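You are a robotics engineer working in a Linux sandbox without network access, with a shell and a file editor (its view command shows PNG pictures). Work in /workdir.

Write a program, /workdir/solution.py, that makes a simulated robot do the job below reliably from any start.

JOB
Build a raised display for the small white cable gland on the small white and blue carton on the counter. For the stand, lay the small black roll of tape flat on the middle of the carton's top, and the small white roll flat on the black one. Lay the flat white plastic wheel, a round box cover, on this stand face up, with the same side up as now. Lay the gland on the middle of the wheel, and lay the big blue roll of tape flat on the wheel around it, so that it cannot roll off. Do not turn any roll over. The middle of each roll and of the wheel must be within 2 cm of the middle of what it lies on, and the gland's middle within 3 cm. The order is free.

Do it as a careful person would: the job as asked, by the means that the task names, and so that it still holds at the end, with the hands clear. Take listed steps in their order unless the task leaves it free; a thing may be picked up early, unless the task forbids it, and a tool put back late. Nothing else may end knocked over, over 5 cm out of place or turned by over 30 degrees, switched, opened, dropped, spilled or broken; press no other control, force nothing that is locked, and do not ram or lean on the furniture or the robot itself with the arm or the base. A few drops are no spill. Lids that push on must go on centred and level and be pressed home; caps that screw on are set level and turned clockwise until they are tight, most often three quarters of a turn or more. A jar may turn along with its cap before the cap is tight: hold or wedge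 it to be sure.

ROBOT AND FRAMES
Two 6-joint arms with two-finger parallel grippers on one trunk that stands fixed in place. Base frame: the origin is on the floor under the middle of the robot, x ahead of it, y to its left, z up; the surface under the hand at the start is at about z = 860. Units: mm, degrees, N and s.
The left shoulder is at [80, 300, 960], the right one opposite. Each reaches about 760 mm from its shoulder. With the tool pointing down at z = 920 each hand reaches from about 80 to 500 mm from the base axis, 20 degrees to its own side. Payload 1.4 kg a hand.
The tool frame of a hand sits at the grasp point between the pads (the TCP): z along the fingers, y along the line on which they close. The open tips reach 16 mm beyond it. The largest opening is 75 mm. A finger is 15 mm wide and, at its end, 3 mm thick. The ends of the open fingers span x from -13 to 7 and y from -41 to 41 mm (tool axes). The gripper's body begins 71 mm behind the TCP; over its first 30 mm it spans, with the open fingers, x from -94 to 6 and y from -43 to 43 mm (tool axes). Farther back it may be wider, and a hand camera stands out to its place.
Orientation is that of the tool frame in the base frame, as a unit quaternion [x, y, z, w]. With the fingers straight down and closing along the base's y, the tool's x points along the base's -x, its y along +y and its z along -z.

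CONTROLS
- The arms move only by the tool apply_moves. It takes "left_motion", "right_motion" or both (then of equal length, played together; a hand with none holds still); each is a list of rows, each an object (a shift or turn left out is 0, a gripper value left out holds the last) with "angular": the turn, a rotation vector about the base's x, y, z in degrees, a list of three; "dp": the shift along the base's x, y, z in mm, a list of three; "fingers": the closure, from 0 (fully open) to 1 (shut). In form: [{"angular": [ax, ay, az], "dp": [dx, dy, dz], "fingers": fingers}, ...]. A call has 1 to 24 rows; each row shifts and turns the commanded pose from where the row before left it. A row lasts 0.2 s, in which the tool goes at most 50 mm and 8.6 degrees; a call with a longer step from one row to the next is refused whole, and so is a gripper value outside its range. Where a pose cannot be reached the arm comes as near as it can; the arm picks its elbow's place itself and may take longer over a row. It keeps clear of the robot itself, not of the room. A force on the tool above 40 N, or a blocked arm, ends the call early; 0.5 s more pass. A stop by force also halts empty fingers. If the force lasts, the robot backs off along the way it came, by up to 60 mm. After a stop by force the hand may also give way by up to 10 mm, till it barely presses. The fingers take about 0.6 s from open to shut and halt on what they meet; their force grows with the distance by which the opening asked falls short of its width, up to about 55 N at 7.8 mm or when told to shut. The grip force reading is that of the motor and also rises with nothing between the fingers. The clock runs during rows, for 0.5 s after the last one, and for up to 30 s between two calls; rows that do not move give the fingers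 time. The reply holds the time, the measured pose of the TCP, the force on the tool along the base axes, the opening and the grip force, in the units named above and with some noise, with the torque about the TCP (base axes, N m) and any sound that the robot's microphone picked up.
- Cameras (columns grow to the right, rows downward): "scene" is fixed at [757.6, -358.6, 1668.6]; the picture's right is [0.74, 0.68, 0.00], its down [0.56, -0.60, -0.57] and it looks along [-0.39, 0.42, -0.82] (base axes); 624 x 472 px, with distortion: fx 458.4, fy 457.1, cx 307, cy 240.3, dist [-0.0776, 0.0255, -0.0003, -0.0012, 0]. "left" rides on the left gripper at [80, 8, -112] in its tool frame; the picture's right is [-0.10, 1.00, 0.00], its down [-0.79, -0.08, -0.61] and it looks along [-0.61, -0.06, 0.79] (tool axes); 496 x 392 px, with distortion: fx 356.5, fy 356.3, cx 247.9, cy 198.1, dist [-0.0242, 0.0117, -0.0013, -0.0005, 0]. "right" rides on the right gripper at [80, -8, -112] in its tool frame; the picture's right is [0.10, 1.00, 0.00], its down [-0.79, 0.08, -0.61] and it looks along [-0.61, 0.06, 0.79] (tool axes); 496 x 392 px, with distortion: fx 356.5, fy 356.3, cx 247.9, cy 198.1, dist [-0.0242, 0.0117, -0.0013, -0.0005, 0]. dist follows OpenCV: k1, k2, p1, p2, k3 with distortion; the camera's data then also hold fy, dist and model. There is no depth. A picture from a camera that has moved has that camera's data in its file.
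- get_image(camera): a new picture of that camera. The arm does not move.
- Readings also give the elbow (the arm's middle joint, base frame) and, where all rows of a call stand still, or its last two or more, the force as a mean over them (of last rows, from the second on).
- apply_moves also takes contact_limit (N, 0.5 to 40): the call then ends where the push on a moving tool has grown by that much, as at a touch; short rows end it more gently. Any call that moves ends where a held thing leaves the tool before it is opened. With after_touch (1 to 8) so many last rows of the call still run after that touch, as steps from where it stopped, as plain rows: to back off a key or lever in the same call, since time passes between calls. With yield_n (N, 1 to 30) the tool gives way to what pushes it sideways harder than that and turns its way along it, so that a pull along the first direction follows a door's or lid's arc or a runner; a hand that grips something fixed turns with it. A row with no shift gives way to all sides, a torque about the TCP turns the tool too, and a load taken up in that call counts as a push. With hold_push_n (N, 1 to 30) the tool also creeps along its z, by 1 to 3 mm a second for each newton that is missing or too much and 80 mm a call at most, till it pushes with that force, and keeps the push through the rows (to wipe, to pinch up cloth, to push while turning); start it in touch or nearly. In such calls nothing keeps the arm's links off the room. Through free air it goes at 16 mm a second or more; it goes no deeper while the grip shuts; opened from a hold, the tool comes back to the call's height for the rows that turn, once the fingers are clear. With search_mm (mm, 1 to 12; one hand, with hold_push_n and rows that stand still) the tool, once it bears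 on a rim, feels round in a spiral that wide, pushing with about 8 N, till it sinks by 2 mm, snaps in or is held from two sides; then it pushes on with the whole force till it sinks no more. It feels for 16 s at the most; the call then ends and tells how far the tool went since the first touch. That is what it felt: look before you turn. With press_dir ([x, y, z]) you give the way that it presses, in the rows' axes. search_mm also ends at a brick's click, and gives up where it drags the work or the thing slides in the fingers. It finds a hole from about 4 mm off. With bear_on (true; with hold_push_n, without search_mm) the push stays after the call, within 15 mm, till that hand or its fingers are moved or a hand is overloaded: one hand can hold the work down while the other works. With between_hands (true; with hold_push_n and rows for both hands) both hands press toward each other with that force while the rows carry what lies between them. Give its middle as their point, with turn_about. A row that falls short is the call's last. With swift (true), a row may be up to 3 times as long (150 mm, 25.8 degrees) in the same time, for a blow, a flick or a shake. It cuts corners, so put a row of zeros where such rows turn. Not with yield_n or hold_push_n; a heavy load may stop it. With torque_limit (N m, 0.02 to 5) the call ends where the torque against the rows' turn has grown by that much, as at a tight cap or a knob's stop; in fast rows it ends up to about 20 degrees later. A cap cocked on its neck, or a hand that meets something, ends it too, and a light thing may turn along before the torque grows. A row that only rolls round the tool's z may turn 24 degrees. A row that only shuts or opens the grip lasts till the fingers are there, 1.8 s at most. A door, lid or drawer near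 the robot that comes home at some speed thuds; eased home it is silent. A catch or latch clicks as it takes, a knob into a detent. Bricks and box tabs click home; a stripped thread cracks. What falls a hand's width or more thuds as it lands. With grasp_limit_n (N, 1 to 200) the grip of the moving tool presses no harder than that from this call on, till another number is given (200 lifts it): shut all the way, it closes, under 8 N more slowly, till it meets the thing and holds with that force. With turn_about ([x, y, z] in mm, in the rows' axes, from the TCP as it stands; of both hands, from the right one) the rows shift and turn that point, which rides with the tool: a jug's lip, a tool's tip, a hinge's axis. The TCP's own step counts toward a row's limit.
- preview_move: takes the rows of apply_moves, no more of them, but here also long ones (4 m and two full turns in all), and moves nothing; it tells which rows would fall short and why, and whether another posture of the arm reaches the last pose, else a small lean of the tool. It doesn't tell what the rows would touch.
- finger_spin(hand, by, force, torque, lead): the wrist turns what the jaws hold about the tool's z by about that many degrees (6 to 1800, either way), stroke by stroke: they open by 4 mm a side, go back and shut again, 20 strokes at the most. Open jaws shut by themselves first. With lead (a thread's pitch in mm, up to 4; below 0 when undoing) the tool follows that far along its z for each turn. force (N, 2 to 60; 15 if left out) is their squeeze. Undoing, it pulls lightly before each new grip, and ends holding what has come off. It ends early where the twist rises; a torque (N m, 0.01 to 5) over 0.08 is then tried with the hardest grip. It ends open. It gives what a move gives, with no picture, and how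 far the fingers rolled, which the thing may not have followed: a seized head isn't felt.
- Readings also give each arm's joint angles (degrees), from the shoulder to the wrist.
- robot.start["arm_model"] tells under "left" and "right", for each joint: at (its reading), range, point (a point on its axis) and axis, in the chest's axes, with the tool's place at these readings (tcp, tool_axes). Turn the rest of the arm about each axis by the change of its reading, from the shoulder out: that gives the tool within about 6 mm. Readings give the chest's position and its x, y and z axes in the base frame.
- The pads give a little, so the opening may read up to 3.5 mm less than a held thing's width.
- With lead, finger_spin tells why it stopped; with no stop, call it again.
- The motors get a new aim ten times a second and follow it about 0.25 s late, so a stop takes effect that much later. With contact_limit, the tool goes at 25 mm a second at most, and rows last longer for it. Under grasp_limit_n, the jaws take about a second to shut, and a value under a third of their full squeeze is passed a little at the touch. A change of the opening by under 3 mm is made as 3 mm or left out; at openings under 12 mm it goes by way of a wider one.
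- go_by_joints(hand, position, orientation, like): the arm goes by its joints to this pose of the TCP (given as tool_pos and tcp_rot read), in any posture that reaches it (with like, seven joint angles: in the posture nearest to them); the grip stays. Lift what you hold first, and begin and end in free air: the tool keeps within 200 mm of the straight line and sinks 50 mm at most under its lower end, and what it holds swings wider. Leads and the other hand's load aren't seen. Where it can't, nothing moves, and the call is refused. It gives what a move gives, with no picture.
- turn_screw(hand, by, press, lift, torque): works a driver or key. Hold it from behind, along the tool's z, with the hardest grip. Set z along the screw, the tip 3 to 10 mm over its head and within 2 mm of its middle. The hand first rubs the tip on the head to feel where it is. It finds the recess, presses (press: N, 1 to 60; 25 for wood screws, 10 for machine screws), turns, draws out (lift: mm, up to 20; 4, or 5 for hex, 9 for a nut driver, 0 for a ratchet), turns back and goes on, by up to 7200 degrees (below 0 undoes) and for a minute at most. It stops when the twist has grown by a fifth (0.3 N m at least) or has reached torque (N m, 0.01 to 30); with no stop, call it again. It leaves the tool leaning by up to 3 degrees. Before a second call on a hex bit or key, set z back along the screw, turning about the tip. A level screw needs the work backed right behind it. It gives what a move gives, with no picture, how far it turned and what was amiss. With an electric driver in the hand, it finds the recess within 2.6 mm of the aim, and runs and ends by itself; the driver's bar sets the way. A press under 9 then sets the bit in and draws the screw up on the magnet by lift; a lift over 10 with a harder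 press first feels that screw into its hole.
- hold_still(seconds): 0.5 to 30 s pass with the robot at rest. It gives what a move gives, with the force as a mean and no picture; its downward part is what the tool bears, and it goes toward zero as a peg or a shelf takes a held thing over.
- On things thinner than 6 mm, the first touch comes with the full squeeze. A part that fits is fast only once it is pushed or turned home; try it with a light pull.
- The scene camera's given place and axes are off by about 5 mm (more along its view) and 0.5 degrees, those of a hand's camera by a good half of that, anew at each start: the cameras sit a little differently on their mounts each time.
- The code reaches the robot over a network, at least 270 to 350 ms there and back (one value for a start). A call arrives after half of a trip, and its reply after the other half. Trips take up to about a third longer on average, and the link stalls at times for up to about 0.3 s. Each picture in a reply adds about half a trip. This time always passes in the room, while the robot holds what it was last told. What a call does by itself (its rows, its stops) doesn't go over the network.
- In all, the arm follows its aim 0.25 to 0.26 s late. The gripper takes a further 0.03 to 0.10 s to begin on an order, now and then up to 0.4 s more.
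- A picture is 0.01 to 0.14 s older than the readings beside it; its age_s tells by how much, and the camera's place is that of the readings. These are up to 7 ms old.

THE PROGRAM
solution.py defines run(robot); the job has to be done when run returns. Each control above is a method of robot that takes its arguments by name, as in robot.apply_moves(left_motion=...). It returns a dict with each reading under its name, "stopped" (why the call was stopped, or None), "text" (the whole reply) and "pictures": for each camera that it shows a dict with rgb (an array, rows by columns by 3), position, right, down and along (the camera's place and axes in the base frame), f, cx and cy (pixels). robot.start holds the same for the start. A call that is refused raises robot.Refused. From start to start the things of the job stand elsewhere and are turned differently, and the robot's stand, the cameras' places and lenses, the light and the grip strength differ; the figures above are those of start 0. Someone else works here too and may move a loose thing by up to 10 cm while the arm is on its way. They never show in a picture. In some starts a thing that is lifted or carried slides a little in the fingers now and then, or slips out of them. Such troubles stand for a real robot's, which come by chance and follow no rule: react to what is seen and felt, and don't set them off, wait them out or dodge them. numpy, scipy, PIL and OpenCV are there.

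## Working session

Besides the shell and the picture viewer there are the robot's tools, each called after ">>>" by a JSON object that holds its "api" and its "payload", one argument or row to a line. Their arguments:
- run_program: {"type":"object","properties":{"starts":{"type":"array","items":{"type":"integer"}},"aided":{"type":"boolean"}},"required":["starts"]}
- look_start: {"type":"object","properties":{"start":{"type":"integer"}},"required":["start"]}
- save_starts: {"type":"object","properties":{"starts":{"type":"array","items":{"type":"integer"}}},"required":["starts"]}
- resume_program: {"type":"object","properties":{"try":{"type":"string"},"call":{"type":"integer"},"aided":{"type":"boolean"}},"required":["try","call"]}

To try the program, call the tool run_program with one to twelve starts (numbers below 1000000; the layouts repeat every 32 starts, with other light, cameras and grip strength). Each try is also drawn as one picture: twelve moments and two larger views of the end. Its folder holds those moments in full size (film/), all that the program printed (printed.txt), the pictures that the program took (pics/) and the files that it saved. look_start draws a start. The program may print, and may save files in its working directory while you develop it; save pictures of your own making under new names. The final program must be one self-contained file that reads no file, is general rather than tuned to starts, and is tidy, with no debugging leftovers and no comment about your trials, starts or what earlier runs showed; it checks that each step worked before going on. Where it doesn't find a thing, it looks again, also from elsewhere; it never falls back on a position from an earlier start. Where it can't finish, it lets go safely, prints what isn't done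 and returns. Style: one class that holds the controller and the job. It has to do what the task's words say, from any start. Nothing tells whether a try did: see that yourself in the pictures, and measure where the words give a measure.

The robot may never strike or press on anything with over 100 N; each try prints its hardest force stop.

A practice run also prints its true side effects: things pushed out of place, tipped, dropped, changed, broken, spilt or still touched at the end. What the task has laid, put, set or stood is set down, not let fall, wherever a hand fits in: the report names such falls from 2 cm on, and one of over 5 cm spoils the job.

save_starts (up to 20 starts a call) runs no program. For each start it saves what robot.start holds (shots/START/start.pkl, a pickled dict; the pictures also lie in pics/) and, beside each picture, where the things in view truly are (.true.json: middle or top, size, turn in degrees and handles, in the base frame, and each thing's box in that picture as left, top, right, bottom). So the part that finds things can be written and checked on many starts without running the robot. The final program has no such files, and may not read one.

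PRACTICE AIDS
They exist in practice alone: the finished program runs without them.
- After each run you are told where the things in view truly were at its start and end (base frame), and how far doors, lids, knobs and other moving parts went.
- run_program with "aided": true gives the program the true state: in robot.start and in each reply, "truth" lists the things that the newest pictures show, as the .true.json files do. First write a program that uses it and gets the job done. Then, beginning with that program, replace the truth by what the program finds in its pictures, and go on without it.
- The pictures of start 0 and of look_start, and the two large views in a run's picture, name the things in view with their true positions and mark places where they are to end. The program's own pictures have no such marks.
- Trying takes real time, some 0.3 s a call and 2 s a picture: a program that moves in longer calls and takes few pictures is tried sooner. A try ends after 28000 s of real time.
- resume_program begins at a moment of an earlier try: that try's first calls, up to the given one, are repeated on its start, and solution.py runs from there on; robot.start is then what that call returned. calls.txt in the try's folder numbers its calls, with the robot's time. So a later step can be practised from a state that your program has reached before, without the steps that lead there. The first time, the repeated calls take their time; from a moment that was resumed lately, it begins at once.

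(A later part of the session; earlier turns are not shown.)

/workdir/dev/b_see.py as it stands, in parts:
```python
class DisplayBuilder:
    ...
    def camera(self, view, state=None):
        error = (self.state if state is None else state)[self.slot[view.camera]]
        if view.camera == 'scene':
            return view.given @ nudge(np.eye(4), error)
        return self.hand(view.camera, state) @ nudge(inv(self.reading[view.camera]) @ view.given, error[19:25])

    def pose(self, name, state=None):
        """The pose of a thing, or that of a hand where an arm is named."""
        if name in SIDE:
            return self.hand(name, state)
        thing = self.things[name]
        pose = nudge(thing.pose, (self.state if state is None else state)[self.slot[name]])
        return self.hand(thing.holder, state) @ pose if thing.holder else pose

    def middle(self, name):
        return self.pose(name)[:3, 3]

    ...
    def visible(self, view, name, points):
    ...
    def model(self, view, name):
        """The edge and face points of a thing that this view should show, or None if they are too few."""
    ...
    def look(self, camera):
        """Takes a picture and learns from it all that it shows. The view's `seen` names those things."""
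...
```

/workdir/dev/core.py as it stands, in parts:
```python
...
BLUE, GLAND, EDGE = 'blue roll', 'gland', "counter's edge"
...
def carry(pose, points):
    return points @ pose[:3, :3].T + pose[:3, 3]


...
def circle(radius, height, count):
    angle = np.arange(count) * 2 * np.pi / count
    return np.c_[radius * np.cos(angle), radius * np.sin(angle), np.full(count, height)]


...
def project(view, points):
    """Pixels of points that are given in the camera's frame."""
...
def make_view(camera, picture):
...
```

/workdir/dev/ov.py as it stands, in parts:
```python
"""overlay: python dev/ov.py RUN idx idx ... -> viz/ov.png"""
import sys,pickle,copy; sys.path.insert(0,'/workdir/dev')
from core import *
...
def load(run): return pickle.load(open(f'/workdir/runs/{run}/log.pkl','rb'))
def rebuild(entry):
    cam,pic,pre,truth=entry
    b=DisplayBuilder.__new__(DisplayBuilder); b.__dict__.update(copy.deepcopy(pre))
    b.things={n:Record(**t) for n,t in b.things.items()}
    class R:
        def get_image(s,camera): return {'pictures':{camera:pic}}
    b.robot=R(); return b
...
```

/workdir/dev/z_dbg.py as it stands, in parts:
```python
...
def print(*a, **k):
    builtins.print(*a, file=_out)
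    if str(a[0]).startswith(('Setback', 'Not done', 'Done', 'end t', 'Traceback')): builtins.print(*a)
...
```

View /workdir/viz/ov.png

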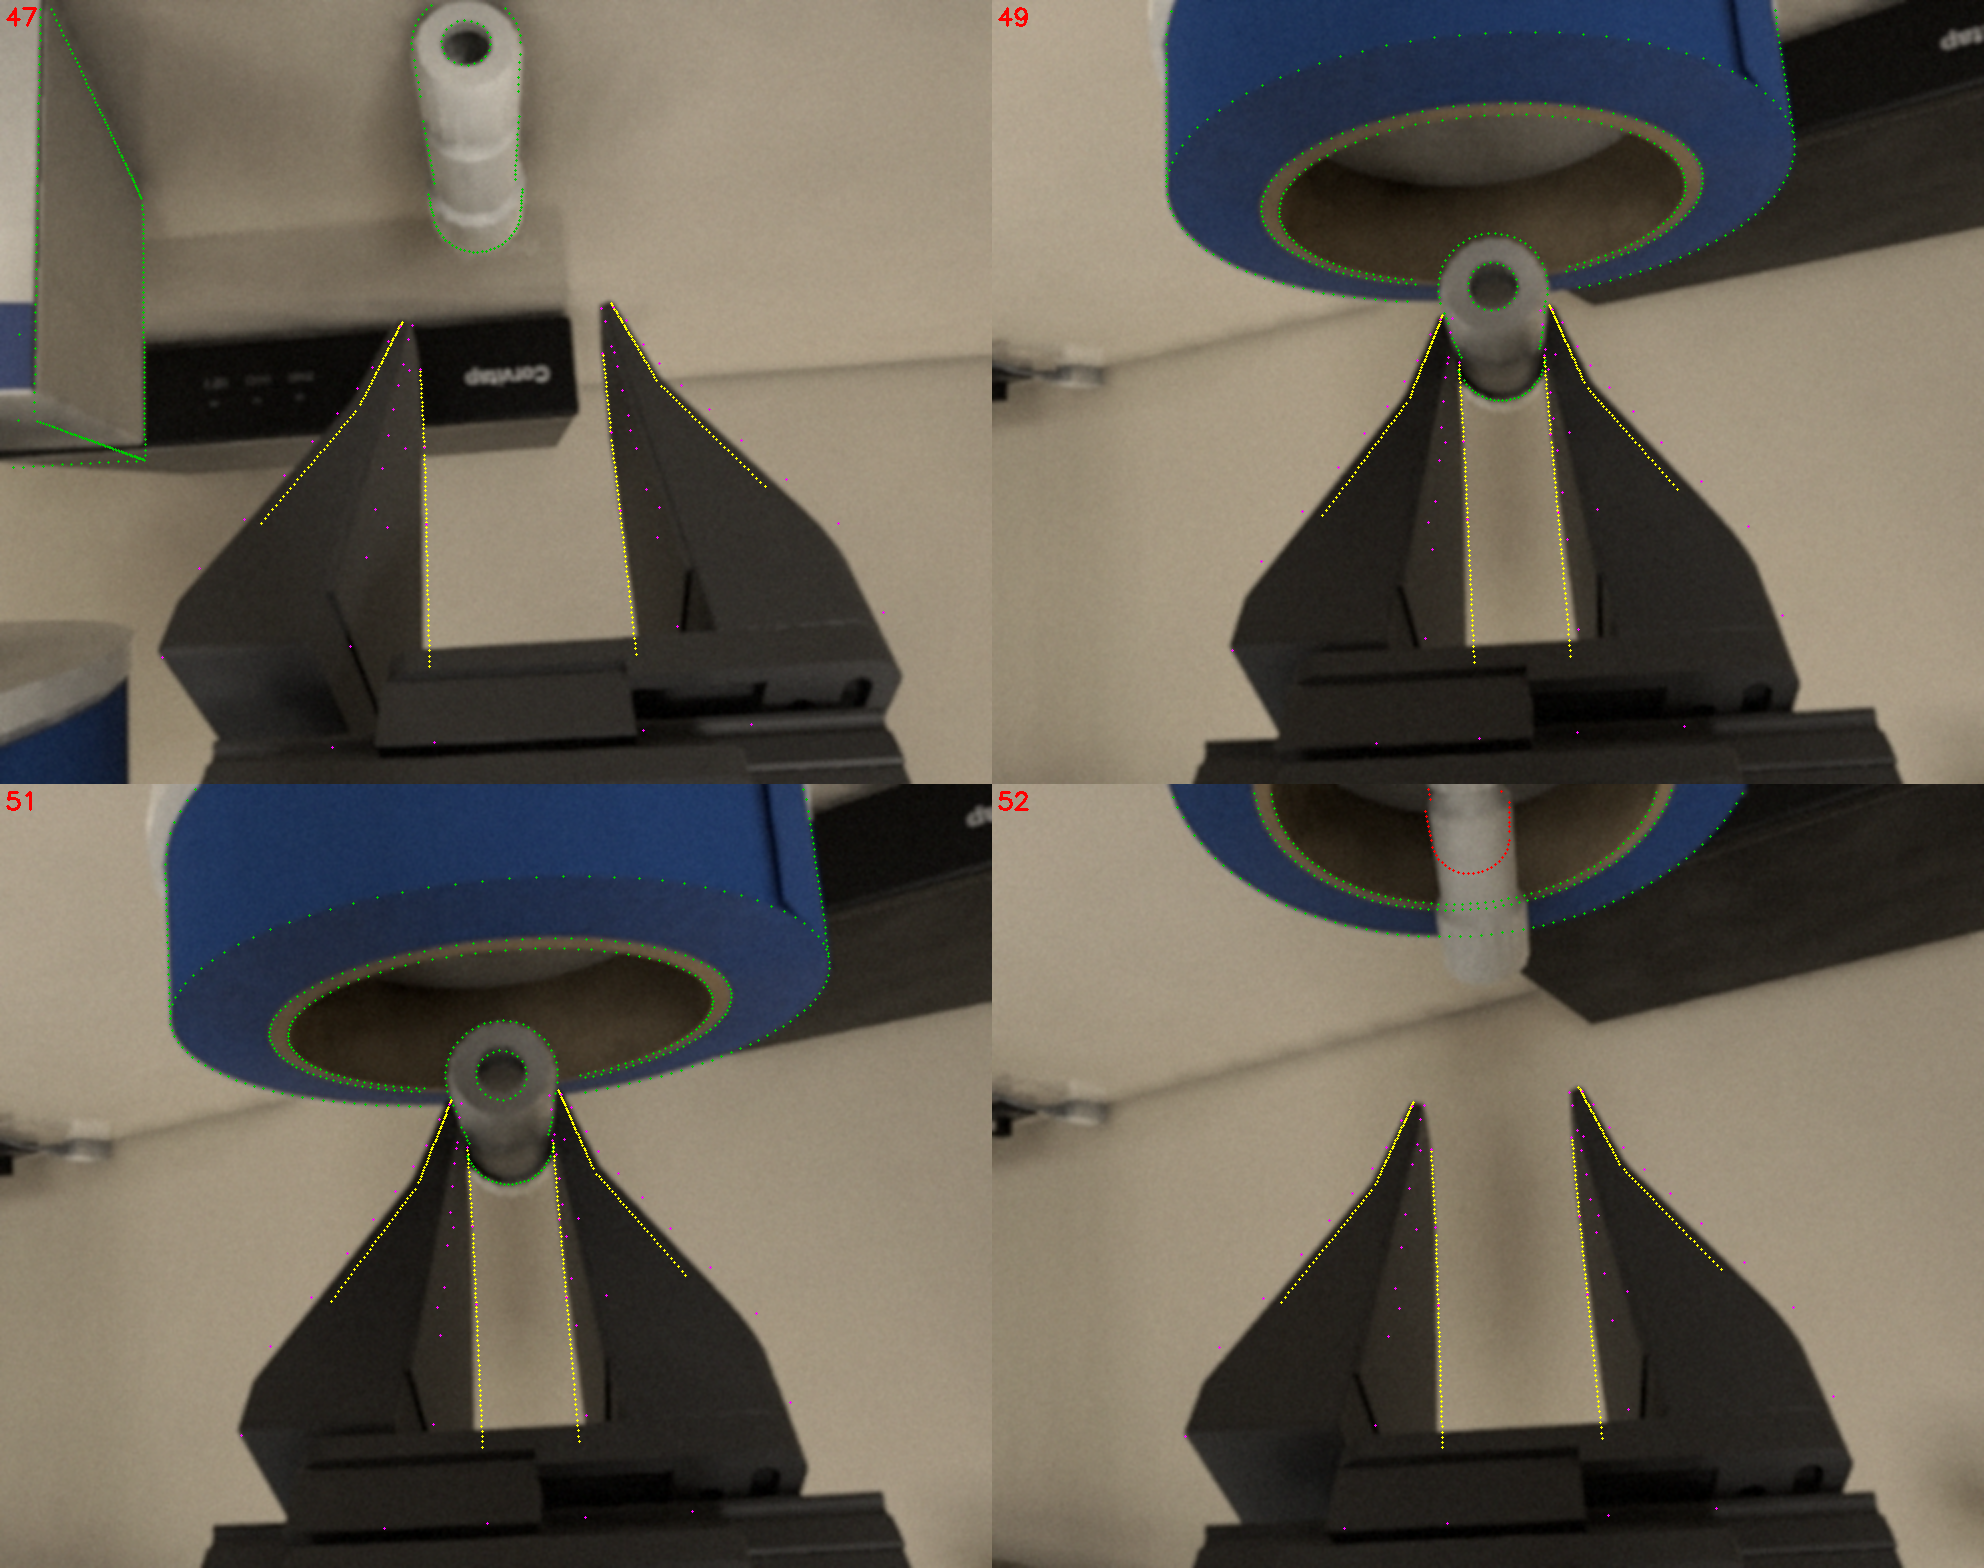

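```bash
cd /workdir; python - <<'E'
import pickle,json,glob,numpy as np
L=pickle.load(open('runs/014_start10/log.pkl','rb'))
for i in (0,47,49,51,53):
    print(i,[t for t in L[i][3] if 'gland' in t['name']])
for r in sorted(glob.glob('runs/01[2-4]*')):
    try: d=open(r+'/detail.txt').read()
    except: continue
    d=d[d.rfind('gland',0,d.rfind('PICK')+40)-20:] if 0 else d[d.rfind('PICK'):]
    print(r)
    for l in d.split('\n'):
        if 'gl+' in l or 'gl-' in l or 'touch' in l or 'PICK' in l: print('   ',l[:150])
E
```

```text
0 [{'name': 'cable gland', 'centre': [618.0, 200.0, 870.0], 'size': [19.0, 19.0, 44.0], 'yaw': -91.0, 'tilt': 92, 'foot_top_z': [859.0, 880.0]}]
47 [{'name': 'cable gland', 'centre': [618.0, 200.0, 870.0], 'size': [19.0, 19.0, 44.0], 'yaw': -91.0, 'tilt': 92, 'foot_top_z': [859.0, 880.0]}, {'name': 'gland nut', 'centre': [588.0, 201.0, 868.0], 'size': [16.0, 16.0, 15.0], 'yaw': -91.0, 'tilt': 92, 'foot_top_z': [860.0, 877.0]}]
49 [{'name': 'cable gland', 'centre': [603.0, 76.0, 1012.0], 'size': [19.0, 19.0, 44.0], 'yaw': -115.0, 'tilt': 92, 'foot_top_z': [1001.0, 1022.0]}, {'name': 'gland nut', 'centre': [575.0, 88.0, 1011.0], 'size': [16.0, 16.0, 15.0], 'yaw': -115.0, 'tilt': 92, 'foot_top_z': [1002.0, 1019.0]}]
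51 [{'name': 'cable gland', 'centre': [606.0, 73.0, 1004.0], 'size': [19.0, 19.0, 44.0], 'yaw': -115.0, 'tilt': 94, 'foot_top_z': [993.0, 1016.0]}, {'name': 'gland nut', 'centre': [578.0, 85.0, 1002.0], 'size': [16.0, 16.0, 15.0], 'yaw': -115.0, 'tilt': 94, 'foot_top_z': [993.0, 1010.0]}]
53 [{'name': 'cable gland', 'centre': [608.0, 70.0, 992.0], 'size': [19.0, 19.0, 44.0], 'yaw': -112.0, 'tilt': 122, 'foot_top_z': [971.0, 1012.0]}]
runs/012_start0
    PICK c244 t449 gland left at [613.5 202.2 869.3] h1 p42
      #52 c246 l bk+.76/.5(5,3,0) ca+.84/.3(5,3,-1) gl+.73/1.0(3,3,0) 0.4s
      #53 c259 s ed+.93/.9 bu+.79/.8(5,3,1) ca+.71/.5(5,3,-0) wh+.77/.5(4,3,1) gl+.73/.6(0,4,4) 0.4s
      #54 c260 l bu+.90/.8(5,3,1) gl+.76/.9(-0,4,2) 0.4s
      #55 c268 s ed+.98/.9 bu+.78/.8(5,3,1) ca+.71/.5(5,3,-0) wh+.76/.5(6,2,1) gl+.60/.7(-1,5,1) 0.4s
      #56 c269 l bu+.92/.8(5,3,1) gl+.73/.9(-1,5,1) 0.4s
         touch n9 [ 0.4 -0.   0.8 -0.2 -0.3  0. ] lead[-0.3  1.4  4.1]
      #57 c291 l bu+.85/.6(4,3,1) gl+.68/.5(3,2,1) 0.4s
      #58 c294 s ed+.98/1.0 bu+.85/1.0(4,3,1) ca+.66/.5(4,3,-0) wh+.74/.5(6,3,1) gl+.74/.7(-3,6,1) 0.3s
runs/012_start2
    PICK c69 t148 white roll left at [451.2 185.9 869.6] h-16 p45
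      #18 c72 l bu+.77/.4(-4,-3,1) ca+.74/.6(-3,-2,-0) wt+.78/1.0(-4,-1,1) gl+.72/.8(-5,-1,-0) 0.6s
      #19 c79 s ed+.85/.7 bu+.85/.6(-4,-3,1) bk+.75/.6(-3,-3,0) ca+.64/.8(-3,-2,-0) wt-.54/.4 wh+.80/.2(-5,-2,0) gl+.76/1.0(-5,-1,-0) 0.5s
      #21 c88 s ed+.78/.8 bu+.84/.6(-4,-3,1) bk+.81/.3(-3,-3,0) ca+.64/.8(-3,-2,-0) wt+.68/.3(-3,-1,2) gl+.76/1.0(-5,-1,-1) 0.5s
         touch n7 [ 2.3 -2.   0.7 -0.6 -1.   0.1] lead[-1.1  1.7  2.4]
      #24 c104 s ed+.98/1.0 bu+.85/1.0(-3,-3,1) bk+.62/.5(-3,-3,0) ca+.62/.9(-3,-2,-0) wt+.66/1.0(-4,-3,1) wh+.80/1.0(-5,-2,0) gl+.75/1.0(-5,-1,-1) 0.4s
      #25 c105 s ed+.98/1.0 bu+.85/1.0(-3,-3,1) bk+.64/.5(-3,-3,0) ca+.62/.9(-3,-2,-0) wt+.67/1.0(-4,-3,1) wh+.80/1.0(-5,-2,0) gl+.76/1.0(-5,-1,-1) 0.5s
      #26 c106 s ed+.98/1.0 bu+.85/1.0(-3,-3,1) bk+.64/.5(-3,-3,1) ca+.63/.9(-3,-2,-0) wt+.67/1.0(-4,-3,1) wh+.81/1.0(-5,-2,0) gl+.76/1.0(-5,-1,-1) 0.4s
      #27 c107 s ed+.98/1.0 bu+.85/1.0(-3,-3,1) bk+.66/.5(-3,-3,1) ca+.63/.9(-3,-2,-0) wt+.67/1.0(-4,-3,1) wh+.80/1.0(-5,-2,0) gl+.75/1.0(-5,-1,-1) 0.4s
      #28 c108 s ed+.98/1.0 bu+.86/1.0(-3,-3,1) bk+.62/.5(-3,-3,1) ca+.62/.9(-3,-2,-0) wt+.66/1.0(-4,-3,1) wh+.80/1.0(-5,-2,0) gl+.76/1.0(-5,-1,-1) 0.4s
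      #29 c109 s ed+.98/1.0 bu+.86/1.0(-3,-3,0) bk+.63/.5(-3,-3,1) ca+.63/.9(-3,-2,-0) wt+.67/1.0(-4,-3,1) wh+.81/1.0(-5,-2,0) gl+.75/1.0(-5,-1,-1) 0.4s
      #30 c110 s ed+.98/1.0 bu+.86/1.0(-3,-3,0) bk+.63/.5(-3,-3,1) ca+.62/.9(-3,-2,-0) wt+.66/1.0(-4,-3,1) wh+.80/1.0(-5,-2,0) gl+.76/1.0(-5,-1,-1) 0.4s
      #31 c111 s ed+.98/1.0 bu+.85/1.0(-3,-3,0) bk+.61/.5(-3,-3,1) ca+.62/.9(-3,-2,-0) wt+.66/1.0(-4,-3,1) wh+.80/1.0(-5,-2,0) gl+.77/1.0(-5,-1,-1) 0.4s
runs/012_start3
    PICK c65 t135 white roll left at [426.5 283.6 869.6] h-3 p39
      #16 c67 l bk+.87/.4(-11,-2,0) ca+.89/.3(-11,-2,-0) wt+.86/1.0(-14,-3,1) gl+.78/.8(-17,-3,-0) 0.5s
         touch n7 [ 3.  -0.9  0.5 -0.2 -0.7  0.2] lead[-0.8  0.5  2.1]
      #22 c104 s ed-.99/1.0 bu+.85/1.0(-10,-2,1) bk+.71/.4(-11,-2,1) ca+.80/.9(-11,-2,-0) wt+.83/1.0(-11,-2,1) wh+.83/1.0(-12,-4,0) gl+.55/1.0(-24,-2,-1) 
      #23 c105 s ed-.99/1.0 bu+.85/1.0(-10,-2,1) bk+.71/.4(-11,-2,1) ca+.80/.9(-11,-2,-0) wt+.83/1.0(-11,-2,1) wh+.84/1.0(-12,-4,0) gl+.56/1.0(-24,-2,-1) 
      #24 c106 s ed-.99/1.0 bu+.85/1.0(-10,-2,1) bk+.71/.4(-11,-2,1) ca+.80/.9(-11,-2,-0) wt+.83/1.0(-11,-2,1) wh+.84/1.0(-12,-4,0) gl+.57/1.0(-24,-2,-1) 
      #25 c107 s ed-.99/1.0 bu+.85/1.0(-9,-2,1) bk+.72/.4(-11,-2,1) ca+.80/.9(-11,-2,-0) wt+.83/1.0(-11,-2,1) wh+.83/1.0(-13,-4,0) gl+.55/1.0(-23,-2,-1) 0
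      #26 c108 s ed-.99/1.0 bu+.85/1.0(-9,-2,1) bk+.71/.4(-11,-2,1) ca+.80/.9(-11,-2,-0) wt+.83/1.0(-11,-2,1) wh+.83/1.0(-13,-4,0) gl+.56/1.0(-23,-2,-1) 0
      #27 c109 s ed-.99/1.0 bu+.85/1.0(-9,-2,1) bk+.71/.4(-11,-2,1) ca+.80/.9(-11,-2,-0) wt+.83/1.0(-11,-2,1) wh+.83/1.0(-13,-4,0) gl+.56/1.0(-23,-2,-1) 0
      #28 c110 s ed-.99/1.0 bu+.85/1.0(-9,-2,1) bk+.71/.4(-11,-2,1) ca+.80/.9(-11,-2,-0) wt+.82/1.0(-11,-2,1) wh+.83/1.0(-13,-4,0) gl+.57/1.0(-23,-2,-1) 0
      #29 c111 s ed-.99/1.0 bu+.85/1.0(-9,-2,1) bk+.71/.4(-11,-2,1) ca+.80/.9(-11,-2,-0) wt+.83/1.0(-11,-2,1) wh+.84/1.0(-13,-4,0) gl+.58/1.0(-23,-2,-1) 0
      #30 c112 s ed-.99/1.0 bu+.85/1.0(-9,-2,1) bk+.71/.4(-11,-2,1) ca+.81/.9(-11,-2,-0) wt+.83/1.0(-11,-2,1) wh+.84/1.0(-13,-4,0) gl+.57/1.0(-23,-2,-1) 0
runs/013_start19
    PICK c288 t534 gland right at [430.5   1.  869.5] h-39 p35
      #59 c294 r ca+.83/.7(-9,-2,-0) wh-.43/.4 gl+.64/1.0(-12,0,-0) 0.5s
      #60 c308 s ed+.98/1.0 bu+.83/.8(-9,-2,1) ca+.76/.8(-9,-2,-0) wh+.85/.5(-10,-2,0) gl+.68/.7(-10,-5,-2) 0.4s
      #61 c309 r bu+.91/.8(-9,-2,0) gl+.72/1.0(-10,-3,0) 0.4s
      #62 c312 s ed+.98/1.0 bu+.83/.8(-9,-2,0) ca+.77/.8(-9,-2,-0) wh+.86/.5(-10,-2,0) gl+.70/.7(-10,-3,-0) 0.4s
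      #63 c313 r bu+.95/.8(-9,-2,0) gl+.71/1.0(-10,-2,-0) 0.4s
         touch n8 [ 0.6  0.8  0.9  0.3 -0.8  0.1] lead[ 1.1 -1.   5.2]
      #65 c336 s ed+.98/1.0 bu+.86/1.0(-10,-2,0) ca+.78/.8(-9,-2,-0) wh+.85/.5(-10,-2,0) gl+.76/.8(-16,-6,0) 0.3s
runs/013_start2
    PICK c217 t407 gland left at [555.4 200.  868.9] h-1 p39
      #47 c222 l gl+.77/1.0(-5,-0,-1) 0.3s
      #48 c232 s ed+.94/.8 bu+.73/.7(-3,-2,1) ca+.66/.5(-3,-2,-0) wh+.72/.5(-3,-2,1) gl+.73/.5(-3,-1,1) 0.5s
      #49 c233 l bu+.87/.9(-2,-2,1) gl+.74/1.0(-4,-1,1) 0.4s
      #50 c237 s ed+.93/.8 bu+.72/.6(-2,-2,1) ca+.68/.5(-3,-2,-0) wh+.72/.5(-2,-2,1) gl+.64/.4(-3,-1,1) 0.5s
      #51 c238 l bu+.94/.9(-2,-2,1) gl+.70/1.0(-3,-1,0) 0.4s
         touch n8 [ 1.1 -1.4  0.4 -0.4 -0.4 -0. ] lead[-0.9  1.2  7.2]
      #52 c252 l bu+.85/.5(-3,-1,1) gl+.66/.4(-1,-3,1) 0.3s
      #53 c255 s ed+.98/1.0 bu+.90/1.0(-3,-2,1) ca+.70/.5(-3,-2,-0) wh+.76/.5(-2,-2,1) gl+.71/.9(-9,2,0) 0.3s
runs/013_start26
    PICK c259 t476 gland left at [664.6 200.3 869.2] h1 p39
      #51 c263 l bk+.90/.4(7,-0,0) ca+.80/.4(6,-1,-0) wt-.46/.2 wh+.94/.3(6,-0,0) gl+.81/1.0(3,-1,0) 0.6s
      #52 c276 s ed+.99/1.0 bu+.81/.8(6,-2,0) ca+.79/.5(6,-1,-0) wh+.72/.5(6,-0,0) gl+.67/.8(5,-2,2) 0.4s
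      #53 c277 l bu+.96/.8(6,-2,0) gl+.78/.9(4,-1,0) 0.3s
      #54 c285 s ed+.99/1.0 bu+.82/.8(6,-2,0) ca+.78/.5(6,-1,-0) wh+.74/.5(6,-0,0) gl+.74/.8(5,-1,1) 0.4s
      #55 c286 l bu+.93/.9(6,-2,0) gl+.74/1.0(5,-1,1) 0.3s
         touch n4 [ 1.  -0.6  0.   0.2  0.6 -0. ] lead[-3.  -0.2 10.1]
      #56 c304 l bu+.93/.8(6,-1,0) gl+.57/.3(7,-2,0) 0.3s
      #57 c307 s ed+.99/1.0 bu+.87/1.0(6,-1,0) ca+.77/.5(5,-0,-0) wh+.72/.5(6,-0,0) gl+.65/.8(-1,1,0) 0.3s
runs/013_start3
    PICK c219 t438 gland left at [546.  248.8 869.1] h5 p39
      #48 c222 l gl+.64/.9(-15,-1,-0) 0.3s
      #50 c237 l bu+.95/.9(-11,-4,1) gl+.79/1.0(-10,-4,-1) 0.3s
      #51 c245 s ed-.99/.9 bu+.81/.7(-11,-4,1) ca+.85/.7(-11,-3,-0) wh+.79/.5(-13,-3,1) gl-.51/.5 0.3s
      #52 c246 l bu+.96/.8(-11,-3,1) gl+.74/1.0(-9,-5,-1) 0.4s
         touch n9 [ 0.2  0.3 -0.4  0.2  0.2  0.3] lead[ 2.  -0.5  0.5]
      #54 c272 s ed-.99/1.0 bu+.88/1.0(-11,-4,1) ca+.85/.7(-11,-3,-0) wh+.75/.6(-13,-3,1) gl+.67/1.0(-18,2,0) 0.3s
runs/014_start1
    PICK c253 t475 gland left at [652.9 223.6 869. ] h3 p39
      #51 c258 l gl+.78/.9(-13,22,-0) 0.2s
      #52 c271 s ed+.99/1.0 bu+.77/.8(-3,20,1) ca+.71/.8(-4,22,-0) wh+.76/.5(-4,21,1) gl+.49/.7(-6,22,1) 0.4s
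      #53 c272 l bu+.96/.7(-3,21,1) gl+.77/1.0(-5,23,-1) 0.3s
      #54 c275 s ed+.98/1.0 bu+.78/.8(-3,21,1) ca+.70/.8(-4,22,-0) wh+.76/.5(-4,21,1) gl+.48/.7(-4,22,-2) 0.4s
      #55 c276 l bu+.95/.8(-3,20,1) gl+.78/1.0(-4,22,-2) 0.3s
         touch n10 [ 2.  -0.5  0.5 -0.3 -0.6  0.1] lead[-1.6 -0.4  2.3]
      #57 c301 s ed+.99/1.0 bu+.84/1.0(-3,21,1) ca+.68/.8(-4,22,-0) wh+.75/.5(-4,21,1) gl+.78/.8(-10,27,-1) 0.3s
runs/014_start10
    PICK c227 t426 gland left at [595.5 211.1 868.9] h4 p45
      #47 c230 l ca+.59/.4(-13,10,-0) gl+.69/.9(-20,10,-0) 0.4s
      #49 c249 l bu+.89/.8(-13,11,1) gl+.66/1.0(-22,14,1) 0.4s
      #51 c254 l bu+.91/.8(-13,11,1) gl+.75/1.0(-24,15,2) 0.4s
         touch n5 [ 3.8 -2.2 19.7 -0.4 -1.   0.1] lead[-14.4   4.8 -29.9]
      #52 c270 l bu+.78/.5(-10,12,1) gl-.46/.3 0.3s
      #53 c273 s ed+.99/1.0 bu+.83/1.0(-11,12,1) ca+.75/.4(-13,11,-0) wh+.78/.4(-12,10,1) gl+.67/.7(-27,11,-18) 0.4s
runs/014_start11
    PICK c198 t371 gland left at [602.2 199.9 869.2] h1 p39
      #45 c202 l gl+.77/1.0(-9,-1,-0) 0.3s
      #46 c212 s ed+.98/1.0 bu+.79/.8(-6,-2,1) ca+.74/.6(-7,-1,-1) wh+.80/.5(-8,-2,1) gl+.63/.5(-7,-3,2) 0.4s
      #47 c213 l bu+.92/.9(-6,-2,1) gl+.72/1.0(-8,-1,-0) 0.4s
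      #48 c221 s ed+.97/1.0 bu+.79/.8(-6,-2,1) ca+.73/.6(-7,-1,-1) wh+.76/.5(-8,-2,1) gl+.61/.5(-10,2,0) 0.4s
      #49 c222 l bu+.94/.8(-6,-2,1) gl+.70/1.0(-10,1,-0) 0.4s
         touch n10 [ 0.7 -0.7  1.1 -0.2 -0.4  0. ] lead[-0.3 -0.2  1.3]
      #50 c244 l bu+.92/.8(-6,-2,1) gl+.67/.4(-8,-2,0) 0.4s
      #51 c247 s ed+.98/1.0 bu+.87/1.0(-6,-2,1) ca+.68/.7(-7,-1,-1) wh+.77/.5(-8,-1,1) gl+.69/.8(-14,2,0) 0.3s
runs/014_start12
    PICK c245 t464 gland left at [657.3 202.2 869.5] h-2 p39
      #52 c248 l ca+.84/.3(-2,1,-0) wh+.85/.2(-1,1,1) gl+.83/.9(-10,1,0) 0.5s
      #53 c260 s ed+.99/.7 bu+.81/.7(-3,0,1) ca+.77/.8(-3,1,-0) wh+.77/.5(-1,1,1) gl+.78/.5(-3,1,0) 0.3s
      #54 c261 l bu+.95/.9(-2,0,1) gl+.75/1.0(-3,0,-0) 0.4s
      #55 c268 s ed+.99/.7 bu+.81/.6(-2,0,1) ca+.78/.8(-3,1,-0) wh+.76/.5(-1,1,1) gl+.70/.5(-3,1,0) 0.4s
      #56 c269 l bu+.95/.9(-2,0,1) gl+.72/1.0(-3,0,-0) 0.3s
         touch n9 [ 0.9  0.2  0.6 -0.  -0.5  0. ] lead[-1.   0.3  4. ]
      #58 c292 s ed+.99/.9 bu+.86/1.0(-2,0,1) ca+.76/.8(-3,1,-0) wh+.80/.5(-1,1,1) gl+.77/.8(-10,2,0) 0.3s
runs/014_start4
    PICK c232 t441 gland left at [612.4 252.2 868.8] h3 p42
      #53 c236 l gl+.73/1.0(-2,1,-1) 0.2s
      #54 c245 s ed+.99/1.0 bu+.79/.8(4,-1,1) ca+.81/.8(4,1,-0) wh+.73/.6(4,0,1) gl+.71/.8(4,2,-1) 0.4s
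      #55 c246 l bu+.94/.9(5,-0,1) gl+.72/.8(3,0,1) 0.4s
      #56 c251 s ed+.99/1.0 bu+.81/.8(5,-0,1) ca+.82/.8(4,1,-0) wh+.74/.5(4,1,1) gl+.68/.9(3,-0,1) 0.4s
      #57 c252 l bu+.94/.9(5,-0,1) gl+.69/.8(3,0,1) 0.4s
         touch n5 [ 0.3  0.3  0.3 -0.  -0.1 -0.1] lead[ 0.1  2.1 11.1]
      #59 c266 s ed+.99/1.0 bu+.88/1.0(5,-0,1) ca+.81/.8(4,0,-0) wh+.71/.6(4,0,1) gl+.62/.8(-3,5,0) 0.3s
runs/014_start5
    PICK c248 t467 gland left at [618.3 196.  869.1] h2 p39
      #54 c252 l bk+.93/.3(11,-6,1) ca+.80/.6(9,-7,-0) wt+.75/.3(9,-6,1) wh+.96/.2(9,-5,1) gl+.60/.9(8,-5,-0) 0.6s
      #55 c261 s ed+.98/1.0 bu+.75/.8(8,-7,1) ca+.68/.8(9,-7,-0) wh+.78/.5(9,-5,1) gl-.54/.6 0.4s
      #56 c262 l bu+.96/.9(8,-7,1) gl+.69/.9(8,-6,-0) 0.4s
      #57 c267 s ed+.98/1.0 bu+.75/.7(8,-7,1) ca+.69/.8(9,-7,-0) wh+.76/.5(9,-5,1) gl+.54/.6(8,-6,1) 0.4s
      #58 c268 l bu+.94/.9(8,-7,1) gl+.71/.9(8,-6,0) 0.3s
         touch n7 [ 0.5 -0.4  0.5 -0.1 -0.2 -0. ] lead[0.5 0.2 8.3]
      #60 c292 s ed+.98/1.0 bu+.86/1.0(8,-7,1) ca+.68/.8(9,-7,-0) wh+.75/.5(9,-5,1) gl+.73/.8(1,-1,0) 0.3s
runs/014_start6
    PICK c333 t604 gland left at [562.1 244.  869. ] h13 p45
      #58 c336 l gl+.52/.7(2,-6,-1) 0.2s
      #59 c351 s ed+.99/1.0 bu+.83/.8(2,-7,1) ca+.79/.7(2,-6,-0) wh+.78/.5(1,-7,1) gl-.44/.6 0.3s
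      #60 c352 l bu+.92/.7(2,-7,1) gl+.69/1.0(3,-8,-2) 0.4s
      #61 c356 s ed+.99/1.0 bu+.80/.8(2,-7,1) ca+.79/.7(2,-6,-0) wh+.80/.5(1,-6,1) gl-.49/.7 0.3s
      #62 c357 l bu+.94/.8(2,-7,1) gl+.70/1.0(3,-8,-2) 0.3s
         touch n5 [-0.4  0.2 -0.2  0.1  0.   0. ] lead[2.4 1.2 7.6]
      #63 c369 l bu+.87/.5(2,-7,1) gl+.66/.4(3,-9,1) 0.3s
      #64 c372 s ed+.99/1.0 bu+.88/1.0(2,-7,1) ca+.78/.7(2,-6,-0) wh+.79/.6(1,-6,1) gl+.65/.9(-5,-5,1) 0.2s
runs/014_start7
    PICK c256 t475 gland left at [606.4 235.8 869.2] h-2 p39
      #53 c260 l bk+.85/.3(-3,-16,0) ca+.65/.4(-4,-16,-0) wt+.79/.3(-3,-16,0) wh+.93/.2(-3,-17,1) gl+.83/.9(-9,-14,0) 0.6s
      #54 c270 s ed+.94/.7 bu+.77/.6(-3,-17,1) ca+.80/.7(-4,-16,-0) wh+.81/.4(-3,-17,1) gl+.76/.5(-4,-17,-1) 0.3s
      #55 c271 l bu+.94/.8(-3,-17,1) gl+.75/1.0(-4,-17,-0) 0.3s
      #56 c275 s ed+.93/.7 bu+.81/.6(-3,-17,1) ca+.81/.7(-4,-16,-0) wh+.66/.3(-3,-17,1) gl+.71/.5(-3,-16,0) 0.4s
      #57 c276 l bu+.95/.9(-3,-17,1) gl+.79/1.0(-4,-17,-1) 0.3s
         touch n7 [ 0.2 -0.4  0.4 -0.2 -0.4 -0.1] lead[-0.7 -0.1  5.8]
      #59 c293 s ed+.99/1.0 bu+.91/1.0(-3,-17,1) ca+.82/.7(-4,-16,-0) wh+.75/.5(-3,-17,1) gl+.74/1.0(-11,-14,0) 0.3s
runs/014_start8
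    PICK c194 t360 gland right at [565.8  55.8 869.3] h-0 p39
      #44 c199 r bk+.95/.6(8,3,0) ca+.76/.4(7,5,-0) wt+.86/.2(7,5,0) gl+.76/.9(-1,5,0) 0.5s
      #45 c212 s ed+.99/1.0 bu+.82/.8(7,3,1) ca+.77/.8(7,5,-0) wh+.80/.6(8,5,1) gl+.74/.7(7,1,2) 0.4s
      #46 c213 r bu+.90/.8(8,3,1) gl+.76/1.0(6,4,-0) 0.3s
      #47 c221 s ed+.99/1.0 bu+.81/.8(7,3,1) ca+.77/.8(7,5,-0) wh+.80/.6(8,5,1) gl+.74/.8(7,5,-1) 0.3s
      #48 c222 r bu+.93/.8(7,3,1) gl+.76/1.0(7,4,-1) 0.3s
         touch n8 [ 1.1  0.6  0.1  0.2 -0.6  0.1] lead[-1.2 -1.   3.1]
      #49 c240 r bu+.85/.5(7,4,1) gl+.75/.4(10,4,0) 0.3s
      #50 c243 s ed+.99/1.0 bu+.90/1.0(7,4,1) ca+.78/.8(7,5,-0) wh+.79/.6(7,5,1) gl+.77/.6(2,1,0) 0.3s
runs/014_start9
    PICK c190 t372 gland left at [581.5 189.1 869.1] h10 p45
      #45 c195 l gl+.79/.7(-33,-13,-0) 0.2s
      #46 c206 s ed-.90/1.0 bu+.78/.6(-26,-13,1) ca+.89/.6(-27,-11,-0) wh+.82/.4(-27,-11,1) gl+.77/.5(-30,-15,4) 0.3s
      #47 c207 l bu+.93/.8(-26,-13,1) gl+.71/1.0(-28,-12,-0) 0.4s
      #48 c215 s ed-.90/1.0 bu+.76/.6(-26,-13,1) ca+.89/.6(-27,-11,-0) wh+.83/.5(-27,-11,1) gl+.73/.5(-27,-12,-0) 0.3s
      #49 c216 l bu+.93/.8(-26,-13,1) gl+.70/1.0(-27,-12,-0) 0.4s
         touch n7 [ 0.4 -0.1 -0.3 -0.  -0.   0.1] lead[-1.1 -1.8  2.8]
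      #50 c234 l bu+.90/.5(-26,-13,1) gl+.72/.4(-24,-13,-0) 0.3s
      #51 c237 s ed-.93/1.0 bu+.85/1.0(-26,-13,1) ca+.88/.6(-27,-11,-0) wh+.79/.5(-27,-11,1) gl+.59/1.0(-32,-7,-0) 0.3s
```

```bash
cd /workdir; grep -o '#[0-9]* c[0-9]* [slr]\|gl[+-][^ ]*' runs/014_start10/detail.txt | awk '/^#/{h=$0;next}{print h,$0}' | tr '\n' ';'; echo
cat > dev/gl1.py <<'E'
import sys; sys.path.insert(0,'/workdir/dev')
from ov import *
ims=[]
for a in sys.argv[1:]:
    run,i=a.split(':');L=load(run);i=int(i)
    b=rebuild(L[i]);v=b.look(L[i][0]);pic=L[i][1]
    c=project(v,carry(inv(b.camera(v)),b.middle(GLAND)[None]))[0]
    d=norm(b.middle(GLAND)-b.camera(v)[:3,3]);h=int(max(14,min(70,38*v.focal[0]/d)))
    S=240/h
    M=np.array([[S,0,240-S*c[0]],[0,S,240-S*c[1]]])
    im=cv2.warpAffine(pic['rgb'][...,::-1].copy(),M,(480,480),flags=cv2.INTER_CUBIC)
    im=np.clip((im.astype(float)-np.percentile(im,15))*255/(np.percentile(im,99.8)-np.percentile(im,15)),0,255).astype(np.uint8)
    m=b.model(v,GLAND)
    if m:
      for p in project(v,carry(inv(b.camera(v))@b.pose(GLAND),m.points)): cv2.circle(im,tuple((M@np.r_[p,1]).astype(int).tolist()),1,(0,0,255),-1)
    cv2.putText(im,a,(5,20),0,.6,(0,255,255),2);ims.append(im)
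while len(ims)%4: ims.append(ims[0]*0)
cv2.imwrite('/workdir/viz/ov.png',np.vstack([np.hstack(ims[i:i+4]) for i in range(0,len(ims),4)]))
E
python dev/gl1.py 014_start10:47 014_start10:51 014_start1:51 014_start1:55 014_start12:52 014_start12:56 014_start7:53 014_start8:44 013_start19:59 012_start2:18 014_start10:46 014_start12:58
```

```text
#0 c5 s gl+.80/1.0(-23,11,-1);#1 c7 l gl+.76/1.0(-15,12,-0);#3 c11 l gl-.50/.7;#5 c18 r gl+.78/.7(-16,12,-0);#7 c22 r gl+.69/.7(-15,11,-0);#10 c34 s gl+.79/1.0(-23,12,-1);#11 c39 r gl+.64/.4(-15,11,-0);#12 c55 s gl+.78/1.0(-16,11,-0);#13 c56 r gl+.72/.4(-15,11,-0);#14 c60 s gl+.78/1.0(-15,11,-0);#15 c61 r gl+.71/.4(-15,11,-0);#16 c74 r gl+.77/.4(-15,11,-0);#17 c77 s gl+.78/1.0(-23,11,-1);#18 c81 l gl+.86/.5(-15,11,-0);#19 c95 s gl+.78/1.0(-15,11,-0);#21 c98 s gl+.79/1.0(-15,11,-0);#24 c119 s gl+.78/1.0(-23,12,-1);#31 c148 s gl+.78/1.0(-23,12,-1);#32 c152 r gl+.53/.6(-13,9,-0);#34 c162 s gl+.61/1.0(-15,11,-0);#35 c163 r gl+.75/.2(-14,11,-0);#36 c165 s gl+.62/1.0(-15,11,-0);#38 c177 r gl+.75/.3(-15,11,-1);#39 c180 s gl+.66/1.0(-22,11,-1);#41 c200 s gl+.63/1.0(-15,11,-1);#43 c209 s gl+.60/1.0(-15,11,-1);#46 c227 s gl+.66/1.0(-23,11,-1);#47 c230 l gl+.69/.9(-20,10,-0);#49 c249 l gl+.66/1.0(-22,14,1);#51 c254 l gl+.75/1.0(-24,15,2);#52 c270 l gl-.46/.3;#53 c273 s gl+.67/.7(-27,11,-18);
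```

View /workdir/viz/ov.png

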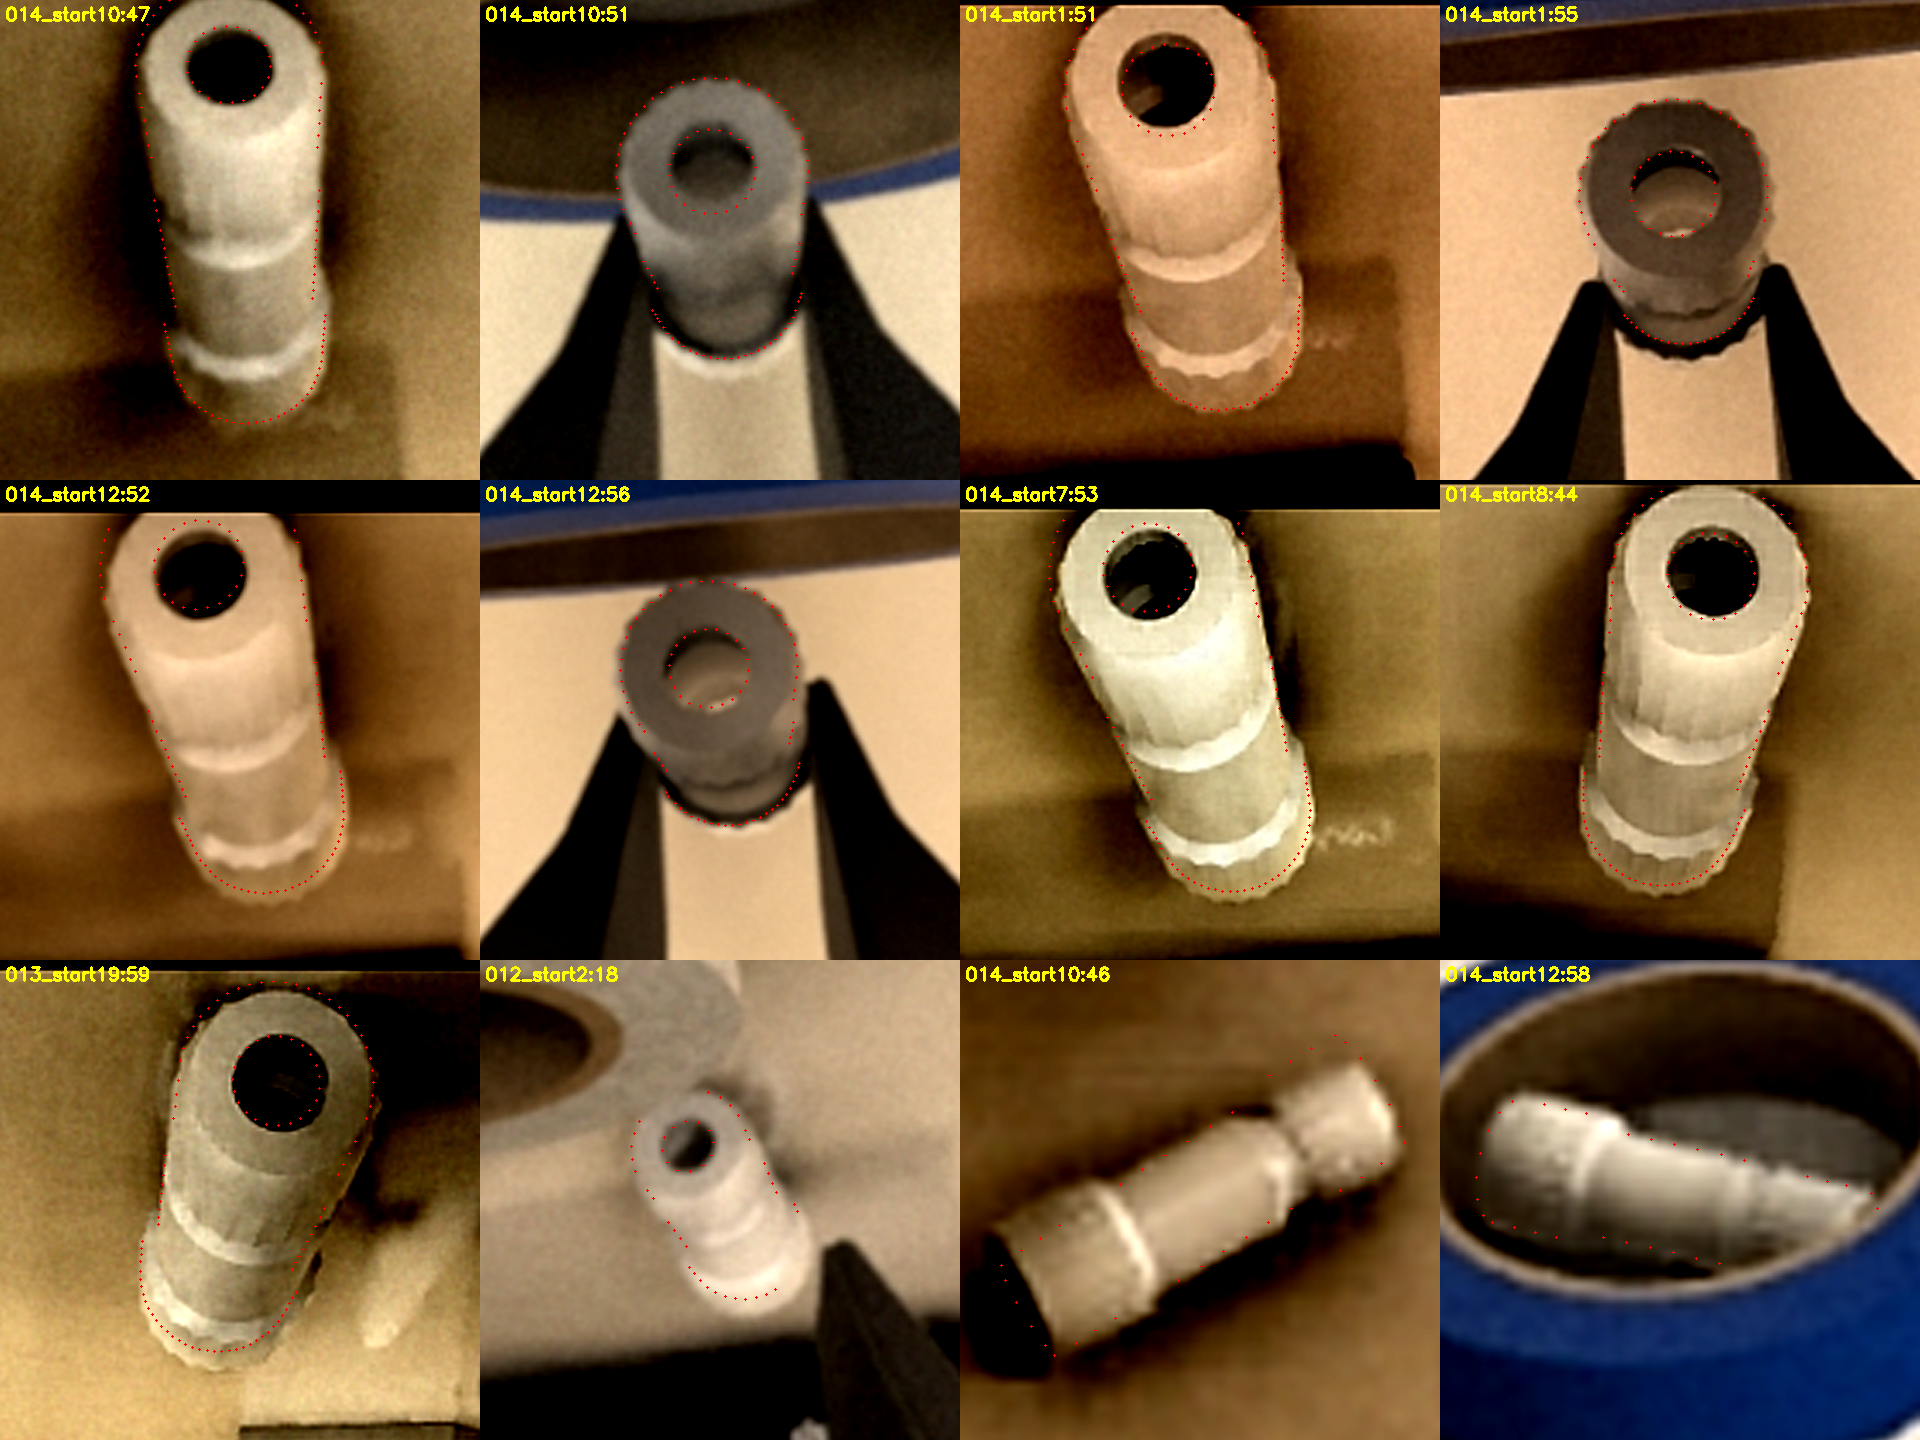

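```bash
cd /workdir; cat > dev/gl2.py <<'E'
import sys,glob,os; sys.path.insert(0,'/workdir/dev')
from ov import *
rows=[]
for r in sorted(glob.glob('/workdir/runs/01[2-9]*')):
    run=os.path.basename(r)
    try:L=load(run)
    except: continue
    for i,e in enumerate(L):
        if e[0]=='scene' or GLAND not in e[2]['things']: continue
        b=rebuild(e);v=make_view(e[0],e[1]);C=b.camera(v);P=b.pose(GLAND)
        ends=carry(P,np.array([[-30.,0,0],[30,0,0]]))
        if not b.visible(v,GLAND,ends).all(): continue
        eye=carry(inv(P),C[:3,3]);ang=np.degrees(np.arccos(-eye[0]/norm(eye)))
        rows.append((run,i,norm(eye),ang))
for r in sorted(rows,key=lambda r:r[2]/np.sin(np.radians(r[3])))[:24]: print('%s:%d d%.0f a%.0f'%r,end=' | ')
print(len(rows), np.histogram([r[3] for r in rows],np.arange(0,181,20))[0])
pickle.dump(rows,open('/workdir/viz/glrows.pkl','wb'))
E
python dev/gl2.py
```

```text
014_start6:58 d138 a151 | 013_start3:9 d280 a110 | 012_start3:9 d279 a112 | 014_start10:47 d148 a152 | 013_start3:11 d288 a60 | 013_start2:18 d239 a136 | 014_start7:53 d140 a23 | 014_start5:54 d138 a23 | 014_start8:7 d324 a64 | 013_start3:48 d139 a22 | 014_start12:52 d141 a23 | 014_start1:51 d138 a22 | 014_start12:33 d358 a74 | 014_start8:44 d141 a22 | 014_start11:45 d142 a22 | 013_start19:52 d163 a25 | 012_start0:52 d157 a24 | 013_start19:57 d174 a27 | 013_start2:47 d139 a21 | 014_start7:9 d290 a48 | 014_start4:53 d156 a23 | 013_start2:7 d407 a106 | 013_start26:51 d154 a21 | 013_start19:9 d280 a139 | 138 [39 28 38 13  0  3  3 11  3]
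```

```bash
cd /workdir; python dev/gl1.py 013_start3:9 012_start3:9 013_start3:11 013_start2:18 014_start8:7 014_start12:33 014_start7:9 013_start19:9 013_start19:52 013_start19:57 014_start6:58 014_start10:32
```

```text
(no output)
```

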